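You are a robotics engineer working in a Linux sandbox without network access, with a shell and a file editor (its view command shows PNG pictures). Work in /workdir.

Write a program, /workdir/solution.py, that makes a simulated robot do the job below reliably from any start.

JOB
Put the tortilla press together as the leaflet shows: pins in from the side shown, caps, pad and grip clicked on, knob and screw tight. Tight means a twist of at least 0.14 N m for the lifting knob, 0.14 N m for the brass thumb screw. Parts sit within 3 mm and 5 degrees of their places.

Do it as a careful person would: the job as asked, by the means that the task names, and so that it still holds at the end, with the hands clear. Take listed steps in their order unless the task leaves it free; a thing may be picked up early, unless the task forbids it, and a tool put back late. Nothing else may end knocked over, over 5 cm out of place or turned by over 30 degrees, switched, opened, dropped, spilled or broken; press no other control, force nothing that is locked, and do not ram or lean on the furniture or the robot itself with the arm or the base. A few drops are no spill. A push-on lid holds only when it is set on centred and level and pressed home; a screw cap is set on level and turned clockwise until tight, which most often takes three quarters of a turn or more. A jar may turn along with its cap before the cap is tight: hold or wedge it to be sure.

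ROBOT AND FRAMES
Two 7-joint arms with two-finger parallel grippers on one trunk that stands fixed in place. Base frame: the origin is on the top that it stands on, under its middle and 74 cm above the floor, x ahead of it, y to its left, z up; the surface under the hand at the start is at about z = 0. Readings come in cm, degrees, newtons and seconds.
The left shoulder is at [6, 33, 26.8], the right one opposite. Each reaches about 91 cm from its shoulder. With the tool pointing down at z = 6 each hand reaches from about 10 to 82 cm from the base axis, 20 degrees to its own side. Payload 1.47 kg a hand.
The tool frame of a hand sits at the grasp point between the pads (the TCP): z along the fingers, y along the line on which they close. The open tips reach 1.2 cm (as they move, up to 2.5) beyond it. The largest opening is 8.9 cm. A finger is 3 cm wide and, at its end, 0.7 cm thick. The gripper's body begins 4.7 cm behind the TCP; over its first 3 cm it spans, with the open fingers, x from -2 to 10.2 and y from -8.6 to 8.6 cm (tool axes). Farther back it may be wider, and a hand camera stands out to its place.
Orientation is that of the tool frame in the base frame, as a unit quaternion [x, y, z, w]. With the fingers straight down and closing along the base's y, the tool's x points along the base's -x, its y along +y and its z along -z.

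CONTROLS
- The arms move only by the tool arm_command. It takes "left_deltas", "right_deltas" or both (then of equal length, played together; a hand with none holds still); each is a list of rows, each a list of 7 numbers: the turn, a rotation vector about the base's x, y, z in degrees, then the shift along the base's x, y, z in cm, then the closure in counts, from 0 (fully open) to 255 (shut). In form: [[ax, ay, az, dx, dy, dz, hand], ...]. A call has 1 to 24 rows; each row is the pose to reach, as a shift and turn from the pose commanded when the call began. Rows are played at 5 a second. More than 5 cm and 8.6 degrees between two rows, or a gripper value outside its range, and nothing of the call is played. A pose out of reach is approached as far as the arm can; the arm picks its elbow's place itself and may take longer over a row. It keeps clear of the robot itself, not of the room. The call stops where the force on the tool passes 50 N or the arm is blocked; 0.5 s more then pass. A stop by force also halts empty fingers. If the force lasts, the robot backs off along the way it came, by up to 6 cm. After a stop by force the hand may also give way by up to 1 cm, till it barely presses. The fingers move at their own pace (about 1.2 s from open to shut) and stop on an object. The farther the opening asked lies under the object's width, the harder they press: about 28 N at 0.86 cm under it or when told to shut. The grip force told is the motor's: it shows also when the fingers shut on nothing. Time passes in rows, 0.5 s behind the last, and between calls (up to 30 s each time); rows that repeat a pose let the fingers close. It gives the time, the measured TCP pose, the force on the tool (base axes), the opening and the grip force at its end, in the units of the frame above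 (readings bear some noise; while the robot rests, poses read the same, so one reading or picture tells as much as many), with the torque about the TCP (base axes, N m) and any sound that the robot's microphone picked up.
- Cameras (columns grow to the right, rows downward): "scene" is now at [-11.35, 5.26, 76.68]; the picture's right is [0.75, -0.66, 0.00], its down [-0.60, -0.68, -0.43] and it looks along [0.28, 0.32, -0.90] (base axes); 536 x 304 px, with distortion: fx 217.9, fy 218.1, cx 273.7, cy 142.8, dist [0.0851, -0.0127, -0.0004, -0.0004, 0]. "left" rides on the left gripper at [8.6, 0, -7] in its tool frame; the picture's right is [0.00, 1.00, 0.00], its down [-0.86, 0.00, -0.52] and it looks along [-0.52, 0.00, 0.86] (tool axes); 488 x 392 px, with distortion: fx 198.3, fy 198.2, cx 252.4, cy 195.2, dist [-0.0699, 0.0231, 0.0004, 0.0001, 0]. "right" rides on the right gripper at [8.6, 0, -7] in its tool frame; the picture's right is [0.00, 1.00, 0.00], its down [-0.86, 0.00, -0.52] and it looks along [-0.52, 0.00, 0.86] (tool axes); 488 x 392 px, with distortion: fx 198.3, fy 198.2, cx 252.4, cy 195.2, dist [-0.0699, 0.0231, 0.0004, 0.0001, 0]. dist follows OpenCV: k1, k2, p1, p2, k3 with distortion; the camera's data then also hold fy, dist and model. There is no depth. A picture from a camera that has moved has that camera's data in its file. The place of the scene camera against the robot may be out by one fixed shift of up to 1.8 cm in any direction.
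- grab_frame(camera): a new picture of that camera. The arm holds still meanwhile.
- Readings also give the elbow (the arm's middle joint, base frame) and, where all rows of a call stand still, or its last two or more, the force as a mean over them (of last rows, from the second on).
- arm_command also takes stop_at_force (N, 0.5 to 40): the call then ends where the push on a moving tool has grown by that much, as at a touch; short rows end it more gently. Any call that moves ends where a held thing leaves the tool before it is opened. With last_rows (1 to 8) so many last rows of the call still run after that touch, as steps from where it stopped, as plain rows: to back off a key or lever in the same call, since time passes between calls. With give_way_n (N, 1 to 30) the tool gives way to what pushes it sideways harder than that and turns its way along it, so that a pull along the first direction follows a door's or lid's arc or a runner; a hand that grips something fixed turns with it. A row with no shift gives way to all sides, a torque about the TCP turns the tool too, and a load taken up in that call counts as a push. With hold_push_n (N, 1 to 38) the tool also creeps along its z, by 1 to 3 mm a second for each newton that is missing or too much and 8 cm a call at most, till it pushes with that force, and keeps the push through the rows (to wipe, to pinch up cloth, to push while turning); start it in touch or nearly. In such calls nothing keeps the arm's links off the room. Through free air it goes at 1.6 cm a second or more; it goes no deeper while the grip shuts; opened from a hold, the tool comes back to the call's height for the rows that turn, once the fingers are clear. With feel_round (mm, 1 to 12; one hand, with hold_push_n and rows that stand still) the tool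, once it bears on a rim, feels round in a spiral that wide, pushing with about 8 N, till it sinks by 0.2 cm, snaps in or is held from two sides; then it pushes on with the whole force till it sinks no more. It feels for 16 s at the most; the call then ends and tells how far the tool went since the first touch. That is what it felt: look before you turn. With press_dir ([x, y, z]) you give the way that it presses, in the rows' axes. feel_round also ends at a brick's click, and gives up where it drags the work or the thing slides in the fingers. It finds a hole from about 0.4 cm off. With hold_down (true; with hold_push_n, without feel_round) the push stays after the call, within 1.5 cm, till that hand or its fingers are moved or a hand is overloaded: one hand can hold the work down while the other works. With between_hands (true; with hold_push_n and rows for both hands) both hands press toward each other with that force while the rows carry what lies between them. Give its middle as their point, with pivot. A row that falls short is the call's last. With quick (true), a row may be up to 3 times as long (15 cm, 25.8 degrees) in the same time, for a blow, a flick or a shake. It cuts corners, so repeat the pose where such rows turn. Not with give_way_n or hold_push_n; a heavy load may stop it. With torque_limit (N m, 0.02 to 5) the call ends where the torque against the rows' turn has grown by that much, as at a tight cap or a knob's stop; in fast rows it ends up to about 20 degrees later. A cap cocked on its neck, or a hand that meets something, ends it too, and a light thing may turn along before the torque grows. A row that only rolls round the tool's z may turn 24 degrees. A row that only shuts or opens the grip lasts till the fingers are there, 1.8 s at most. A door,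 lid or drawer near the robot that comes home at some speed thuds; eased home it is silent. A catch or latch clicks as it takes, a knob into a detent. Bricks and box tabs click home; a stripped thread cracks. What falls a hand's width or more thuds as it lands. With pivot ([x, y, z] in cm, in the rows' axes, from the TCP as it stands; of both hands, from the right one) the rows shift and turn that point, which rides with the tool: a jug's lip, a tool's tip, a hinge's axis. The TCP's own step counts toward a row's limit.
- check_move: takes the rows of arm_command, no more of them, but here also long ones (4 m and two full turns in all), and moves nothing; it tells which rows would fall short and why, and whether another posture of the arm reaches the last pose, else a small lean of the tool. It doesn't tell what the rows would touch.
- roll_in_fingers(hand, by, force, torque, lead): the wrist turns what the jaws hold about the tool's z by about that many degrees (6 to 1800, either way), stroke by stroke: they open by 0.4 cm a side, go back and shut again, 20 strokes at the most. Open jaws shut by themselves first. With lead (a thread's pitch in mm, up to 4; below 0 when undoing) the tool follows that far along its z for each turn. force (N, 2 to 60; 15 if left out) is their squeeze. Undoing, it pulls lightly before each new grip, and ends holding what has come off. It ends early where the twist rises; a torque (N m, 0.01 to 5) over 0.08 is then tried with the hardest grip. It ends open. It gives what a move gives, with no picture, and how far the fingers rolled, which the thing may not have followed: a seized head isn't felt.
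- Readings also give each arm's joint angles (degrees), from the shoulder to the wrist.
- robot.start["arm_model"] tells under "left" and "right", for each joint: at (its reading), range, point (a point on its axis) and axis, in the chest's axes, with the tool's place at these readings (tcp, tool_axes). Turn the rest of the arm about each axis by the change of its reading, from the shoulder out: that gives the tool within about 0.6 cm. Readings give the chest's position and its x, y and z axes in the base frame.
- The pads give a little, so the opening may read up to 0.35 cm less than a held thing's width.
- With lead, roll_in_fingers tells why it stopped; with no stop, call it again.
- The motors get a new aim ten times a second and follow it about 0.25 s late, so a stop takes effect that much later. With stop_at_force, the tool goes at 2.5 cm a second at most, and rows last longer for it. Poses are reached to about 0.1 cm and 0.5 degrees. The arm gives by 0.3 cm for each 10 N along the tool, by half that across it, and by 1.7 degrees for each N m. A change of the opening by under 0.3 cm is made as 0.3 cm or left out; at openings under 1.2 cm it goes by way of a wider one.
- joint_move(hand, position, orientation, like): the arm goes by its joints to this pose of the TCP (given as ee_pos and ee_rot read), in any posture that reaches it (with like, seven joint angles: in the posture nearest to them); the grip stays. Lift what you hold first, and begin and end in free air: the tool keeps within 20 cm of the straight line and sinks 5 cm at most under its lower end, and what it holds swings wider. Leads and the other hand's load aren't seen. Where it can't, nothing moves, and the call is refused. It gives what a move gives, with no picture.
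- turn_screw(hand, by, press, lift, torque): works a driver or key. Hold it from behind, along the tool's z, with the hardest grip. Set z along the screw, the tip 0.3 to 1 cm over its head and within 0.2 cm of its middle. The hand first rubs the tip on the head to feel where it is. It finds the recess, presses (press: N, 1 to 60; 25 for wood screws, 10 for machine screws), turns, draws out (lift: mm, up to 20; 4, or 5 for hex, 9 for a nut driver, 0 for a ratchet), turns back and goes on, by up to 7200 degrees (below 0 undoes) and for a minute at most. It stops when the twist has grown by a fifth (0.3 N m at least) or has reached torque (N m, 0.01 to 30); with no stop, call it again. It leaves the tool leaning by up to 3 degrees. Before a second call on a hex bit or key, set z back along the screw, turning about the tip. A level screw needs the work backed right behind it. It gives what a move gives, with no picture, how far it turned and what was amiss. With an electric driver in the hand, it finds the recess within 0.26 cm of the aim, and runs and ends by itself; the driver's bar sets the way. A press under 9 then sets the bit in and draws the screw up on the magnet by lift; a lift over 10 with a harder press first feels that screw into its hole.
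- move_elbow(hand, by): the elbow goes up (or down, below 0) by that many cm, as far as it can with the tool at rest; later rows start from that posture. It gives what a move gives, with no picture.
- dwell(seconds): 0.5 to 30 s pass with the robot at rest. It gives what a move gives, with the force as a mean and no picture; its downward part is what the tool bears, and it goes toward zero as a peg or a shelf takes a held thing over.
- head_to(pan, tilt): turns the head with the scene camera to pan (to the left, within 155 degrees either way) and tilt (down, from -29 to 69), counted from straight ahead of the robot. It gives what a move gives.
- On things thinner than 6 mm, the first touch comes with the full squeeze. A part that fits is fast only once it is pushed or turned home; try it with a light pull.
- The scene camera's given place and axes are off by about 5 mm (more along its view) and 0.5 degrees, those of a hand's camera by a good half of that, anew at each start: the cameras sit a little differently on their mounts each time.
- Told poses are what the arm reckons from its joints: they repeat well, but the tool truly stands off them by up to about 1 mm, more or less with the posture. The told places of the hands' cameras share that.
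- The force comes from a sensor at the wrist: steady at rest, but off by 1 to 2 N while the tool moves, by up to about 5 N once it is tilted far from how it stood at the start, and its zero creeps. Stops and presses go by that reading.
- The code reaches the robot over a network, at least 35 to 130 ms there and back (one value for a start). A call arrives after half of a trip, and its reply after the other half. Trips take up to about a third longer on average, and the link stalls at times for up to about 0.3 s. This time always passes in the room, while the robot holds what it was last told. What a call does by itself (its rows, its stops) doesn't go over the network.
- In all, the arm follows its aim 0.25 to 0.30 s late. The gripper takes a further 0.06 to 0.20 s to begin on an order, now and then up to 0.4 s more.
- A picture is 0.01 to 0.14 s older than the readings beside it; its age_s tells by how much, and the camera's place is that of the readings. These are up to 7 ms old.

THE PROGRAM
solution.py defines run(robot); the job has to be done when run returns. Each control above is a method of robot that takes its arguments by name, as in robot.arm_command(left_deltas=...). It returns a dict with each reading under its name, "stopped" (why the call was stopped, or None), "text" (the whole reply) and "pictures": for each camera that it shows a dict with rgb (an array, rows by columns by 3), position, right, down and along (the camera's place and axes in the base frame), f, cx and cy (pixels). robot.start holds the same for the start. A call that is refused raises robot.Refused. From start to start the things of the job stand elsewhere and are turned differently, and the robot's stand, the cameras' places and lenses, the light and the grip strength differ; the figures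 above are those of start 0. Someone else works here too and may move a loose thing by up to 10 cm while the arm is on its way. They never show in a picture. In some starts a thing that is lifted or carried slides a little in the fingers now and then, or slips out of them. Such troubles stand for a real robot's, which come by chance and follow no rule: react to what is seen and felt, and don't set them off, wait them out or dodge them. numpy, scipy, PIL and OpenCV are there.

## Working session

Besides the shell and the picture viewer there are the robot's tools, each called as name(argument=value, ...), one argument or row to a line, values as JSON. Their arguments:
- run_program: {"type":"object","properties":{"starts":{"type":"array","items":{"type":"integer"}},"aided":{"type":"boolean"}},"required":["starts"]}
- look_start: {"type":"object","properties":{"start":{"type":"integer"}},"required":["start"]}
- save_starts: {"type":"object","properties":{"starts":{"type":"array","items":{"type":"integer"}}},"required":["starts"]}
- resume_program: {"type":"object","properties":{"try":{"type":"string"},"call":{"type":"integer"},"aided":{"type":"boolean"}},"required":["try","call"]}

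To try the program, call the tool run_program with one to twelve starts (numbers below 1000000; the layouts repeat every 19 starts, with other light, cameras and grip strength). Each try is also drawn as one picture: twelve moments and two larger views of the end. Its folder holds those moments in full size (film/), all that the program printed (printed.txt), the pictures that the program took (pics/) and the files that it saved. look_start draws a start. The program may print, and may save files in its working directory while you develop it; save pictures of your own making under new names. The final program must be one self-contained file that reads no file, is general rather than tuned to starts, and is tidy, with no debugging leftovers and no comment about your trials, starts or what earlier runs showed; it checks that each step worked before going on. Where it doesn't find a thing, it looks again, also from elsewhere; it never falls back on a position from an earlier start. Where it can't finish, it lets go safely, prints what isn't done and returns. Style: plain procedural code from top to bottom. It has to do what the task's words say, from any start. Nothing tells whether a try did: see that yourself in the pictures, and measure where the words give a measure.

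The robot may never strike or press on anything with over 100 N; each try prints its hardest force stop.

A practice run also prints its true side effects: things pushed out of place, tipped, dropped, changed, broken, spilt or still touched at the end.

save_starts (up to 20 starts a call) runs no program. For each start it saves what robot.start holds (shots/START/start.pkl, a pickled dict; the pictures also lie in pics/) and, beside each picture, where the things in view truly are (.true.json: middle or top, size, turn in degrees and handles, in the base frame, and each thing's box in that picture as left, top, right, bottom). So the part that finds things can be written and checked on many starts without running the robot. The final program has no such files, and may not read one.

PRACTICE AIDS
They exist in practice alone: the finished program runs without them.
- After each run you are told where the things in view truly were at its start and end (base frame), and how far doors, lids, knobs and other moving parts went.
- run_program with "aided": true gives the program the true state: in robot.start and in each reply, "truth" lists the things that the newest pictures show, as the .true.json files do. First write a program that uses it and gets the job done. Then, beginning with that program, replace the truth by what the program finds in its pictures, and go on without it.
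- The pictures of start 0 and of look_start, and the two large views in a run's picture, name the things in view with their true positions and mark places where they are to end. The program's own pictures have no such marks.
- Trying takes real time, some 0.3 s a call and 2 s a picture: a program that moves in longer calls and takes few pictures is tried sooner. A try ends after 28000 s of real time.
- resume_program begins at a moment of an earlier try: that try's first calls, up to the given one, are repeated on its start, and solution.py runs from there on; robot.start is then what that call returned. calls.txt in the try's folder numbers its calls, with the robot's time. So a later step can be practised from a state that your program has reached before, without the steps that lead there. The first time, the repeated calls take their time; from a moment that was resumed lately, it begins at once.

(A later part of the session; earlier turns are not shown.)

```bash
cd /workdir; ls; ls src dev; wc -l src/*; cat dev/mk.sh
```

```text
all_true.txt
dev
old
pics
runs
shots
solution.py
src
start0
v
dev:
cam.py
dimfit.py
e1.py
e10.py
e11.py
e12.py
e13.py
e14.py
e15.py
e16.py
e2.py
e3.py
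e4.py
e5.py
e6.py
e7.py
e8.py
e9.py
f1.py
f2.py
f3.py
f4.py
f5.py
f6.py
f7.py
g1.py
g2.py
g3.py
g4.py
g5.py
g6.py
g7.py
g8.py
g9.py
kin.py
lay.py
lib0.py
logs.py
mk.sh
mont.py
mounts21.pkl
p1.py
p2.py
p3.py
view.py
x.py

src:
a_head.py
b_shapes.py
c_parts.py
d_fit.py
e_fit.py
f_arms.py
g_find.py
h_room.py
i_plan.py
j_motion.py
k_watch.py
l_steps.py
m_secure.py
n_run.py
   68 src/a_head.py
   87 src/b_shapes.py
  144 src/c_parts.py
   63 src/d_fit.py
   93 src/e_fit.py
   68 src/f_arms.py
  198 src/g_find.py
  113 src/h_room.py
  223 src/i_plan.py
  178 src/j_motion.py
  120 src/k_watch.py
  162 src/l_steps.py
  164 src/m_secure.py
   56 src/n_run.py
 1737 total
#!/bin/bash
# mk.sh experiment.py : library + experiment -> solution.py
cd /workdir; cat $(ls src/[a-y]_*.py) dev/x.py $1 > solution.py; python3 -c "import ast;ast.parse(open('solution.py').read())"; date
```

```bash
cd /workdir; cat src/a_head.py src/b_shapes.py src/c_parts.py
```

```text
"""Assembles the tortilla press in the order of its leaflet. Lengths are in cm, angles in degrees."""
import itertools

import cv2
import numpy as np
from scipy.spatial.transform import Rotation

X, Y, Z = np.eye(3)


# ---------------------------------------------------------------- geometry

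def unit(v):
    v = np.asarray(v, float)
    return v / (np.linalg.norm(v, axis=-1, keepdims=True) + 1e-12)


def turn(axis, degrees):
    return Rotation.from_rotvec(unit(axis) * np.radians(degrees)).as_matrix()


def frame(position=(0, 0, 0), axes=np.eye(3)):
    T = np.eye(4)
    T[:3, :3], T[:3, 3] = axes, position
    return T


def flat(x, y, yaw, z=0.0):
    return frame((x, y, z), turn(Z, yaw))


def at(T, points):
    return np.asarray(points, float) @ T[:3, :3].T + T[:3, 3]


def inverse(T):
    return frame(-T[:3, :3].T @ T[:3, 3], T[:3, :3].T)


def nudge(step):
    """The frame of a small shift (cm) and turn (radians)."""
    return frame(step[:3], Rotation.from_rotvec(step[3:]).as_matrix())


def heading(v):
    return float(np.degrees(np.arctan2(v[1], v[0])))


def wrap(degrees):
    return (degrees + 180.0) % 360.0 - 180.0


def angle(a, b):
    return float(np.degrees(np.arccos(np.clip(unit(a) @ unit(b), -1, 1))))


def rotation_between(A, B):
    return np.degrees(Rotation.from_matrix(B[:3, :3] @ A[:3, :3].T).as_rotvec())


def axes_about(z, x=None):
    """Axes with the given z, and x as near to the given one as it can be."""
    z = unit(z)
    x = np.eye(3)[np.argmin(abs(z))] if x is None else np.asarray(x, float)
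    x = unit(x - z * (x @ z))
    return np.column_stack([x, np.cross(z, x), z])


# ---------------------------------------------------------------- shapes
# A part is a list of convex pieces. Each has sharp edges (points with their directions), planes that
# bound it, for hiding what lies behind, and, if it is round, the data for its outline.

SPACING = 0.2


def line(a, b):
    a, b = np.array(a, float), np.array(b, float)
    n = max(2, int(np.linalg.norm(b - a) / SPACING + 0.37))
    return {"points": a + np.outer((np.arange(n) + 0.5) / n, b - a), "along": np.tile(unit(b - a), (n, 1))}


def ring(centre, normal, radius, first=0.0, last=360.0):
    u, v, _ = axes_about(normal).T
    n = int(np.clip(np.radians(last - first) * radius / SPACING + 0.37, 14, 150))
    t = np.radians(first + (last - first) * (np.arange(n) + 0.5) / n)[:, None]
    return {"points": np.array(centre, float) + radius * (np.cos(t) * u + np.sin(t) * v),
            "along": np.cos(t) * v - np.sin(t) * u}


def joined(edges, **more):
    return {"points": np.vstack([np.zeros((0, 3))] + [e["points"] for e in edges]),
            "along": np.vstack([np.zeros((0, 3))] + [e["along"] for e in edges]), **more}


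def prism(section, x0, x1, edges=True):
    """A convex anticlockwise section in y and z, drawn out along x."""
    lines, planes = [], [[1, 0, 0, x1], [-1, 0, 0, -x0]]
    for a, b in zip(section, section[1:] + section[:1]):
        normal = unit([0, b[1] - a[1], a[0] - b[0]])
        planes.append([*normal, normal[1:] @ a])
        lines += [line((x0, *a), (x1, *a)), line((x0, *a), (x0, *b)), line((x1, *a), (x1, *b))]
    corners = np.array([(x, *corner) for corner in section for x in (x0, x1)], float)
    return joined(lines if edges else [], planes=np.array(planes, float), corners=corners)


def block(x0, x1, y0, y1, z0, z1, edges=True):
    return prism([(y0, z0), (y1, z0), (y1, z1), (y0, z1)], min(x0, x1), max(x0, x1), edges)


def rod(a, b, ra, rb=None, ends=(True, True)):
    a, b, rb = np.array(a, float), np.array(b, float), ra if rb is None else rb
    u, v, w = axes_about(b - a).T
    sides = 32 if ra > 3 else 16
    t = np.linspace(0, 2 * np.pi, sides, endpoint=False)[:, None]
    out = np.cos(t) * u + np.sin(t) * v
    normals = unit(out + w * (ra - rb) / np.linalg.norm(b - a))
    planes = np.c_[normals, np.sum(normals * (a + out * ra * np.cos(np.pi / sides)), axis=1)]
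    planes = np.vstack([planes, [*w, w @ b], [*-w, -w @ a]])
    rims = [ring(c, w, r) for c, r, wanted in zip((a, b), (ra, rb), ends) if wanted]
    return joined(rims, planes=planes, corners=np.vstack([a + ra * out, b + rb * out]), round=(a, b, ra, rb))


def upright(x, y, z0, z1, r0, r1=None, ends=(True, True)):
    return rod((x, y, z0), (x, y, z1), r0, r1, ends)


def edges_from(part, eye):
    """The sharp edges of a part, and the outlines of its round pieces as seen from the eye."""
    edges = list(part)
    for piece in part:
        if "round" in piece:
            a, b, ra, rb = piece["round"]
            u, v, w = axes_about(b - a, eye - a).T
            lean = (ra - rb) / np.linalg.norm(b - a)
            c = np.clip((ra - lean * (eye - a) @ w) / max((eye - a) @ u, 1e-6), -1, 1)
            for side in (-1, 1):
                out = c * u + side * np.sqrt(1 - c * c) * v
                edges.append(line(a + ra * out, b + rb * out))
    edges = joined(edges)
    return edges["points"], edges["along"]


def hidden_by(part, eye, points):
    hidden = np.zeros(len(points), bool)
    for piece in part:
        if "planes" in piece:
            normals, limits = piece["planes"][:, :3], piece["planes"][:, 3] - 0.025
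            rate = (eye - points) @ normals.T
            cut = (limits - points @ normals.T) / np.where(abs(rate) < 1e-9, 1e-9, rate)
            enter = np.where(rate <= -1e-9, cut, 0).max(axis=1)
            leave = np.where(rate > -1e-9, cut, 1).min(axis=1)
            hidden |= np.maximum(enter, 0) < leave
    return hidden


# ---------------------------------------------------------------- the parts
# The press has its origin under the middle of the base; y points to the plate's hinge, x to the liner's tab.
# Round parts have their origin at the end that goes on first, and z pointing away from it.

HINGE_Y, HINGE_Z, LUG_X = 9.6, 3.6, 2.9
BOARD_TOP = 0.8
OPEN_GAP = 8.9


def base_shape():
    part = [upright(0, 0, 0.5, 2.15, 7.8, ends=(True, False)), ring((0, 0, 2.56), Z, 7.8, 14, 346),
            ring((0, 0, 2.56), Z, 7.13, 14, 346)]
    for end in (-1, 1):
        top, half = (3.33, LUG_X) if end > 0 else (3.44, 2.73)
        part += [block(-LUG_X, LUG_X, *sorted((end * 7.0, end * 11.4)), 0.5, 2.4, edges=False),
                 block(-LUG_X, LUG_X, *sorted((end * 10.85, end * 11.4)), 2.3, 3.33, edges=False),
                 line((-half, end * 11.4, top), (half, end * 11.4, top)),
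                 line((-half, end * 10.85, top), (half, end * 10.85, top)),
                 line((-LUG_X, end * 11.4, 0.5), (LUG_X, end * 11.4, 0.5))]
        for side in (-1, 1):
            inner, outer, y = side * 1.89, side * 2.89, end * HINGE_Y
            part += [line((side * half, end * 11.4, top), (side * half, end * 10.85, top)),
                     line((outer, end * 11.4, 0.5), (outer, end * 11.4, 3.33)),
                     line((outer, end * 7.3, 0.5), (outer, end * 11.4, 0.5)),
                     line((outer, end * 7.3, 2.4), (outer, end * 8.4, 2.4)),
                     line((outer, end * 8.4, 2.4), (inner, end * 8.4, 2.4)),
                     rod((inner, y, HINGE_Z), (outer, y, HINGE_Z), 1.18, ends=(False, False)),
                     block(inner, outer, y - 1.18, y + 1.18, 2.3, HINGE_Z, edges=False)]
            for x in (inner, outer):
                part += [ring((x, y, HINGE_Z), X, 1.18, 0, 180), ring((x, y, HINGE_Z), X, 0.44),
                         line((x, end * 8.42, 2.4), (x, end * 8.42, HINGE_Z))]
    return part


def board_shape():
    part = [block(-10.5, 10.5, -14, 14, 0, BOARD_TOP), block(-8.4, -6.7, 6.2, 7.2, BOARD_TOP, 5.2, edges=False),
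            upright(6.4, 10.8, BOARD_TOP, 2.05, 0.9, ends=(False, True))]
    part += [block(x - 0.3, x + 0.3, y - 0.7, y + 0.7, BOARD_TOP, 2.1, edges=False) for x in (-0.55, 3.8) for y in (-11.42, -6.42)]
    part += [block(8.5, 8.95, y - 0.1, y + 0.1, BOARD_TOP, 1.8, edges=False) for y in (-12.42, -10.42, -7.42, -5.42)]
    return part + [block(x - 0.1, x + 0.1, y - 0.3, y + 0.3, BOARD_TOP, 1.8, edges=False) for x in (-2.15, 0.45) for y in (3.1, 8.4)]


def barrel(y, z):
    return [rod((-1.8, y, z), (1.8, y, z), 1.19), ring((-1.8, y, z), X, 0.43), ring((1.8, y, z), X, 0.43)]


def bore(z, radius):
    return ring((0, 0, z), Z, radius)


SHAPES = {
    "base": base_shape(),
    "liner": [upright(0, 0, 0, 0.35, 7.0, ends=(False, False)), ring((0, 0, 0.35), Z, 7.0, 13.5, 346.5),
              line((6.85, 1.6, 0.35), (8.6, 1.6, 0.35)), line((6.85, -1.6, 0.35), (8.6, -1.6, 0.35)),
              block(8.62, 9.98, -1.6, 1.6, 0, 2.4)],
    "plate": [upright(0, 0, 0, 0.58, 7.8, ends=(False, True)), block(-0.55, 0.55, -5.45, 7.4, 0.55, 2.07),
              upright(0, 0, 0.58, 2.16, 1.2), upright(0, 0, 2.16, 3.05, 0.37),
              upright(-5, -2.2, 0.58, 1.12, 0.79), upright(-5, -2.2, 1.12, 2.26, 0.24),
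              upright(5, -2.2, 0.58, 1.85, 0.9), ring((5, -2.2, 1.85), Z, 0.3),
              block(-1.8, 1.8, 7.0, 9.2, 0.2, 1.28)] + barrel(HINGE_Y, 1.1),
    "lever": [prism([(2.37, 2.62), (12.5, 2.62), (12.5, 3.87), (1.13, 3.87)], -0.68, 0.68),
              prism([(-0.45, 0.8), (1.03, 0.8), (2.37, 2.62), (1.13, 3.87)], -0.68, 0.68),
              rod((0, 12.5, 3.25), (0, 19.36, 3.25), 0.59, ends=(False, False)),
              rod((0, 19.36, 3.25), (0, 19.65, 3.25), 0.59, 0.4, ends=(False, True))] + barrel(0, 0),
    "pin": [upright(0, 0, 0, 0.35, 0.08, 0.27, ends=(True, False)), upright(0, 0, 0.35, 7.3, 0.27, ends=(False, False)),
            upright(0, 0, 7.3, 9.1, 0.78)],
    "cap": [upright(0, 0, 0, 1.78, 0.79), bore(0, 0.36)],
    "grip": [upright(0, 0, 0, 7.5, 1.09), upright(0, 0, 7.5, 7.8, 1.09, 0.82, ends=(False, True)), bore(0, 0.73)],
    "pad": [upright(0, 0, 0, 1.27, 1.2), upright(0, 0, 1.27, 1.4, 1.2, 1.05, ends=(False, False)), bore(0, 0.45)],
    "knob": [upright(0, 0, 0, 1.6, 0.78), upright(0, 0, 1.6, 2.6, 1.39),
             upright(0, 0, 2.6, 2.9, 1.39, 1.1, ends=(False, True)), bore(0, 0.3)],
    "screw": [upright(0, 0, 0, 1.0, 0.27), upright(0, 0, 1.0, 1.5, 0.6), upright(0, 0, 1.5, 2.62, 1.25)],
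    "board": board_shape(),
}
CORNERS = {kind: np.vstack([piece["corners"] for piece in part if "corners" in piece]) for kind, part in SHAPES.items()}
MIDDLE = {kind: (points.min(axis=0) + points.max(axis=0)) / 2 for kind, points in CORNERS.items()}
COLOUR = {"base": "red", "board": "brown", "liner": "white", "plate": "metal", "lever": "metal", "pin": "metal",
          "cap": "blue", "grip": "dark", "pad": "white", "knob": "dark", "screw": "gold"}
# The tilts of the axis at which a round part can lie at rest.
RESTS = {"pin": (85.5,), "cap": (90, 0, 180), "grip": (90,), "pad": (0, 180, 90), "knob": (0, 180, 90, 69),
         "screw": (0, 180, 90, 57)}

# Each part's place in the press: the part that bears it, and its frame there.
SEATS = {
    "liner": ("base", frame((0, 0, 2.2))),
    "plate": ("base", frame((0, 0, 2.55))),
    "back pin": ("base", frame((4.3, HINGE_Y, HINGE_Z), axes_about(-X, Z))),
    "back cap": ("base", frame((3.05, HINGE_Y, HINGE_Z), axes_about(X, Z))),
    "pad": ("plate", frame((0, 0, 2.16))),
    "knob": ("plate", frame((-5, -2.2, 1.12))),
    "screw": ("plate", frame((5, -2.2, 0.85))),
    "lever": ("base", frame((0, -HINGE_Y, HINGE_Z))),
    "front pin": ("base", frame((4.3, -HINGE_Y, HINGE_Z), axes_about(-X, Z))),
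    "front cap": ("base", frame((3.05, -HINGE_Y, HINGE_Z), axes_about(X, Z))),
    "grip": ("lever", frame((0, 12.45, 3.25), axes_about(Y, Z))),
}
# The cradles of the parts board.
CRADLES = {
    "lever": frame((-7.55, -10.5, 2.0)),
    "grip": frame((-0.85, 1.8, 1.9), axes_about(Y, Z)),
    "back pin": frame((6.35, -6.42, 2.1), axes_about(-X, Z)),
    "front pin": frame((6.35, -11.42, 2.1), axes_about(-X, Z)),
    "back cap": frame((7.95, -6.42, 1.6), axes_about(X, Z)),
    "front cap": frame((7.95, -11.42, 1.6), axes_about(X, Z)),
}


def kind_of(name):
    return name.split()[-1]


def shape_of(name):
    return SHAPES[kind_of(name)]


def middle_of(name, T):
    return at(T, MIDDLE[kind_of(name)])


def resting(name, middle, yaw, tilt=0.0, floor=0.0):
    """The frame of a part that lies on a floor with its middle over a point."""
    kind = kind_of(name)
    R = turn(Z, yaw) @ turn(Y, tilt) @ turn(X, -11.2 if kind == "lever" else 0)
    lowest = 0.0 if kind == "base" else (CORNERS[kind] @ R[2]).min()
    return frame((*(np.asarray(middle)[:2] - (R @ MIDDLE[kind])[:2]), floor - lowest), R)


def tip_reach(opening):
    """How far the finger tips reach beyond the tool's origin."""
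    return np.sqrt(5.5 ** 2 - (3.55 - (OPEN_GAP - opening) / 2) ** 2) - 3.0


def finger_shapes(opening):
    """The pads, with their edges, and the rest of the gripper as far as it hides things."""
    tip, part = tip_reach(opening), []
    for side in (-1, 1):
        y = side * opening / 2
        part += [block(-1.5, 1.5, *sorted((y, y + side * 0.72)), tip - 3.7, tip),
                 block(-1.2, 1.2, *sorted((y + side * 0.3, y + side * 1.4)), tip - 5.0, tip - 1.6, edges=False),
                 block(-1.8, 1.8, *sorted((y + side * 0.1, y + side * 2.2)), -5.0, tip - 3.4, edges=False),
                 block(-1.8, 1.8, *sorted((y + side * 0.5, y + side * 5.0)), -7.0, -2.9, edges=False)]
    return part + [block(-2.3, 2.3, -5.5, 5.5, -8, -4.5, edges=False)]
```

```bash
cd /workdir; cat src/d_fit.py src/e_fit.py src/f_arms.py
```

```text
# ---------------------------------------------------------------- cameras

MOUNT = {"left": np.eye(4), "right": np.eye(4)}


def make_view(picture, camera, tool_frame, opening, robot_parts, loads):
    told = np.column_stack([picture["right"], picture["down"], picture["along"]])
    return {"camera": camera, "told": frame(picture["position"], Rotation.from_matrix(told).as_matrix()),
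            "rgb": picture["rgb"], "soft": cv2.GaussianBlur(picture["rgb"].astype(np.float32), (0, 0), 0.7),
            "focal": np.array([picture["f"], picture.get("fy", picture["f"])]),
            "centre": np.array([picture["cx"], picture["cy"]]),
            "dist": np.array(picture.get("dist", np.zeros(5)), float),
            "hand": (finger_shapes(opening), tool_frame), "gap": opening, "robot": robot_parts, "loads": loads}


def eye_of(view):
    return view["told"] @ MOUNT[view["camera"]]


def pixels(view, local):
    """Where points that are given in the camera's axes show in its picture."""
    k1, k2, p1, p2, k3 = view["dist"]
    depth = np.maximum(local[..., 2], 0.05)
    x, y = np.clip(local[..., 0] / depth, -2, 2), np.clip(local[..., 1] / depth, -2, 2)
    r = x * x + y * y
    radial = 1 + r * (k1 + r * (k2 + r * k3))
    bent = np.stack([x * radial + 2 * p1 * x * y + p2 * (r + 2 * x * x),
                     y * radial + 2 * p2 * x * y + p1 * (r + 2 * y * y)], axis=-1)
    return view["centre"] + view["focal"] * bent


def project(view, points):
    return pixels(view, at(inverse(eye_of(view)), points))


def sample(image, uv):
    uv = np.asarray(uv, np.float32)
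    rows = uv.reshape(-1, uv.shape[-2], 2)
    values = cv2.remap(image, rows, None, cv2.INTER_LINEAR, borderMode=cv2.BORDER_REPLICATE)
    return values.reshape(uv.shape[:-1] + image.shape[2:])


def in_picture(view, uv, margin=3):
    height, width = view["rgb"].shape[:2]
    return (uv[..., 0] > margin) & (uv[..., 0] < width - 1 - margin) & (uv[..., 1] > margin) & (uv[..., 1] < height - 1 - margin)


def edge_offsets(view, uv, normals, reach):
    """Offset along each normal to the likeliest colour edge within reach (pixels), and that edge's strength."""
    steps = np.arange(-reach - 1.5, reach + 1.51, 0.5)
    across = uv[:, None] + steps[:, None] * normals[:, None]
    along = (normals[:, ::-1] * [1, -1])[:, None]
    profile = sum(sample(view["soft"], across + k * along) for k in (-1.0, 0.0, 1.0)) / 3
    level = (profile[:, 2:] + profile[:, :-2]).mean(axis=2) / 2
    slope = np.linalg.norm(profile[:, 2:] - profile[:, :-2], axis=2) / np.sqrt(level + 25) * 10
    before, middle, after = slope[:, :-2], slope[:, 1:-1], slope[:, 2:]
    where = steps[2:-2] + 0.25 * (after - before) / np.maximum(2 * middle - before - after, 1e-6)
    worth = np.minimum(middle, 30) * np.exp(-1.5 * (where / (reach + 0.5)) ** 2) * ((middle >= before) & (middle > after))
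    rows, best = np.arange(len(uv)), worth.argmax(axis=1)
    found = worth[rows, best] > 0
    return np.where(found, where[rows, best], 0.0), np.where(found, middle[rows, best], 0.0)


# ---------------------------------------------------------------- fitting shapes to pictures

# How freely a fit may shift (cm) and turn (radians) a part, along and about the axes of its pivot.
ON_FLOOR = np.array([1.0, 1.0, 0.03, 0.003, 0.003, 0.2])
IN_JAWS = np.array([0.1, 0.03, 0.3, 0.005, 0.1, 0.005])
IN_PLACE = np.array([0.4, 0.4, 0.08, 0.003, 0.003, 0.015])


def seen_edges(view, part, T, others=()):
    """The edge points of a part at T that a view shows: in the part's axes, in pixels, and their normals there."""
    eye = eye_of(view)
    local = inverse(eye) @ T
    origin = at(inverse(T), eye[:3, 3])
    points, along = edges_from(part, origin)
    keep = in_picture(view, pixels(view, at(local, points))) & (at(local, points)[:, 2] > 2)
    points, along = points[keep], along[keep]
    for other, place in [(part, T), view["hand"], *others]:
        keep = ~hidden_by(other, at(inverse(place), eye[:3, 3]), at(inverse(place) @ T, points))
        points, along = points[keep], along[keep]
    uv = pixels(view, at(local, points))
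    direction = pixels(view, at(local, points + 0.01 * along)) - uv
    return points, uv, unit(direction)[:, ::-1] * [1, -1]


def slopes(view, local, points, uv, normals):
    """How the points move along their normals for each small shift and turn of their frame."""
    moved = [pixels(view, at(local @ nudge(step), points)) for step in np.eye(6) * 1e-4]
    return np.column_stack([np.sum((m - uv) * normals, axis=1) for m in moved]) / 1e-4


def edge_weights(offsets, strengths, reach):
    return np.clip((strengths - 2.5) / 10, 0, 1) / (1 + (offsets / (0.3 * reach)) ** 2)


def fit(name, T, views, freedom=ON_FLOOR, pivot=None, others=(), held=False, reaches=(8, 6, 4, 3, 2, 1.5)):
    """Moves a part's frame till its edges lie on those of the pictures. Gives the frame and the share that do.

    For a held part, the frame and the pivot are given in the tool's axes."""
    pivot = frame(middle_of(name, T)) if pivot is None else pivot
    total, share = np.zeros(6), 0.0
    for reach in reaches:
        H, g, met = np.diag(1 / freedom ** 2), -total / freedom ** 2, []
        for view in views:
            carrier = view["hand"][1] if held else np.eye(4)
            points, uv, normals = seen_edges(view, shape_of(name), carrier @ T, [*others, *([] if held else view["loads"])])
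            if len(points) < 6:
                continue
            offsets, strengths = edge_offsets(view, uv, normals, reach)
            J = slopes(view, inverse(eye_of(view)) @ carrier @ pivot, at(inverse(pivot) @ T, points), uv, normals)
            weights = edge_weights(offsets, strengths, reach) * 0.5
            H, g = H + J.T @ (J * weights[:, None]), g + J.T @ (weights * offsets)
            met.append((abs(offsets) < 1.1) & (strengths > 4))
        if not met:
            return T, 0.0
        step = np.linalg.solve(H, g)
        T, total, share = pivot @ nudge(step) @ inverse(pivot) @ T, total + step, float(np.concatenate(met).mean())
    return T, share


def finger_edges(opening):
    """Points and directions of those edges of the fingers that stand out against the room."""
    tip, y, edges = tip_reach(opening) - 0.208, opening / 2 + 0.018, []
    ends = [((-1.2, y, tip + 0.096), (1.2, y, tip + 0.096)), ((-1.514, y, tip - 3.3), (-1.514, y, tip - 0.4)),
            ((1.5, y + 0.3, tip), (1.5, y + 0.6, tip)), ((1.5, y + 0.679, tip - 1.3), (1.5, y + 0.679, tip - 0.2))]
    if opening < 6:
        ends += [((1.2, y + 1.182, tip - 3.0), (1.2, y + 1.182, tip - 2.1)),
                 ((1.2, y + 0.95, tip - 1.461), (1.2, y + 1.1, tip - 1.461))]
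    for mirror in ([1, 1, 1], [1, -1, 1]):
        edges += [line(np.multiply(a, mirror), np.multiply(b, mirror)) for a, b in ends]
    return joined(edges)


def fit_mount(views):
    """How the camera sits off its told place, from the hand's own fingers. Gives that and the share of edges met."""
    spread, best = np.array([0.2, 0.2, 0.27, 0.004, 0.004, 0.004]), (np.eye(4), 0.0)
    for start in [np.zeros(3), *(0.3 * np.eye(3)), *(-0.3 * np.eye(3))]:
        error = np.r_[start, 0, 0, 0]
        for reach in (8, 6, 4, 3, 2, 1.5, 1.5):
            H, g, met = np.diag(1 / spread ** 2), -error / spread ** 2, []
            for view in views:
                local, edges = inverse(view["told"] @ nudge(error)) @ view["hand"][1], finger_edges(view["gap"])
                points = at(local, edges["points"])
                uv = pixels(view, points)
                normals = unit(pixels(view, at(local, edges["points"] + 0.01 * edges["along"])) - uv)[:, ::-1] * [1, -1]
                offsets, strengths = edge_offsets(view, uv, normals, reach)
                J, weights = -slopes(view, np.eye(4), points, uv, normals), 2 * edge_weights(offsets, strengths, reach)
                H, g = H + J.T @ (J * weights[:, None]), g + J.T @ (weights * offsets)
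                met.append(np.exp(-(offsets / 0.7) ** 2) * (strengths > 4))
            error = error + np.linalg.solve(H, g)
        best = max(best, (nudge(error), np.concatenate(met).mean()), key=lambda result: result[1])
    return best


# ---------------------------------------------------------------- the arms' geometry

HANDS = ("left", "right")
OTHER = {"left": "right", "right": "left"}
SHOULDER = {"left": np.array([6.0, 33.0, 26.8]), "right": np.array([6.0, -33.0, 26.8])}
LINKS = np.array([[0, 0, 0], [0, 0, 0], [0, 0, 29.3], [5.25, 0, 0], [-7.75, 0, 34.25], [0, 0, 0], [-7.6, 0, 9.7]])
JOINT_LOW = np.array([-171, -112, -171, 1, -171, -91, -171.0])
JOINT_HIGH = np.array([171, 114, 171, 178.5, 171, 174, 171.0])


def chain(hand, joints):
    """For rows of joint angles: the tool's frames, and the place and axis of each joint."""
    side = -1.0 if hand == "left" else 1.0
    R, p, places, axes = np.tile(np.eye(3), (len(joints), 1, 1)), SHOULDER[hand], [], []
    for i, angles in enumerate(np.radians(joints).T):
        p, axis = p + R @ LINKS[i], Y if i % 2 else Z * side
        places.append(p)
        axes.append(R @ axis)
        R = R @ Rotation.from_rotvec(np.outer(angles, axis)).as_matrix()
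    tools = np.tile(np.eye(4), (len(joints), 1, 1))
    tools[:, :3, :3], tools[:, :3, 3] = R * [-1, -1, 1], p + R[:, :, 2] * 15.0
    return tools, np.stack(places, axis=1), np.stack(axes, axis=1)


def postures(hand, tools):
    """Joint angles, with the elbow up, for each of some tool frames; and which of the frames they reach."""
    side = -1.0 if hand == "left" else 1.0
    wrist = tools[:, :3, 3] - tools[:, :3, 2] * 24.7 - SHOULDER[hand]
    q = np.tile([0, -10, 0, 120, 0, 70, 0.0], (len(tools), 1))
    q[:, 0] = side * np.degrees(np.arctan2(wrist[:, 1], wrist[:, 0]))
    rest = chain(hand, q)[0][:, :3, :3].transpose(0, 2, 1) @ tools[:, :3, :3]
    q[:, 6] = side * np.degrees(np.arctan2(rest[:, 1, 0] - rest[:, 0, 1], rest[:, 0, 0] + rest[:, 1, 1]))
    for count in range(32):
        reached, places, axes = chain(hand, q)
        turns = Rotation.from_matrix(tools[:, :3, :3] @ reached[:, :3, :3].transpose(0, 2, 1)).as_rotvec()
        error = np.c_[tools[:, :3, 3] - reached[:, :3, 3], 20 * turns]
        J = np.concatenate([np.cross(axes, reached[:, None, :3, 3] - places), 20 * axes], axis=2)
        if count > 20:
            J *= ((q > JOINT_LOW) & (q < JOINT_HIGH))[:, :, None]
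        solver = J @ np.linalg.inv(J.transpose(0, 2, 1) @ J + 0.3 * np.eye(6))
        step = np.degrees(solver @ error[:, :, None])
        if count < 18:
            step += (np.eye(7) - solver @ J.transpose(0, 2, 1)) @ (q * [0, 0, -0.5, 0, -0.1, 0, 0])[:, :, None]
        q = q + step[:, :, 0] / np.maximum(1, abs(step).max(axis=1) / 20)
        q[:, 6] = wrap(q[:, 6])
        q = np.clip(q, JOINT_LOW, JOINT_HIGH)
    return q, np.linalg.norm(error, axis=1) < 0.05


def pointing_down(position, yaw, lean=0.0):
    """The tool pointing down with its camera towards yaw, its tip swung away from that side by lean."""
    return frame(position, turn(Z, yaw) @ turn(Y, lean) @ np.diag([1.0, -1.0, -1.0]))


def robot_shapes(joints, viewer):
    """The trunk and the arms, roughly, as they may show in the picture of one hand's camera."""
    part = [upright(0, 0, 0, 8, 5.8), rod((0, 0, 8), (-3, 0, 25), 4.5), rod((-3, 0, 25), (-6, 0, 45), 4.5)]
    for hand in HANDS:
        tools, places, _ = chain(hand, np.array([joints[hand]], float))
        foot, links = SHOULDER[hand] * [1, 1, 0], places[0]
        bones = [(foot, links[1], 5.6), (links[1], links[2], 8), (links[3], links[4], 6.5)]
        if hand != viewer:
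            bones.append((links[5], tools[0, :3, 3], 11))
        part.append(upright(foot[0], foot[1], 0, 1.5, 6.8))
        part += [rod(a + (b - a) * k / 4, a + (b - a) * (k + 1) / 4, r) for a, b, r in bones for k in range(4)]
    return part
```

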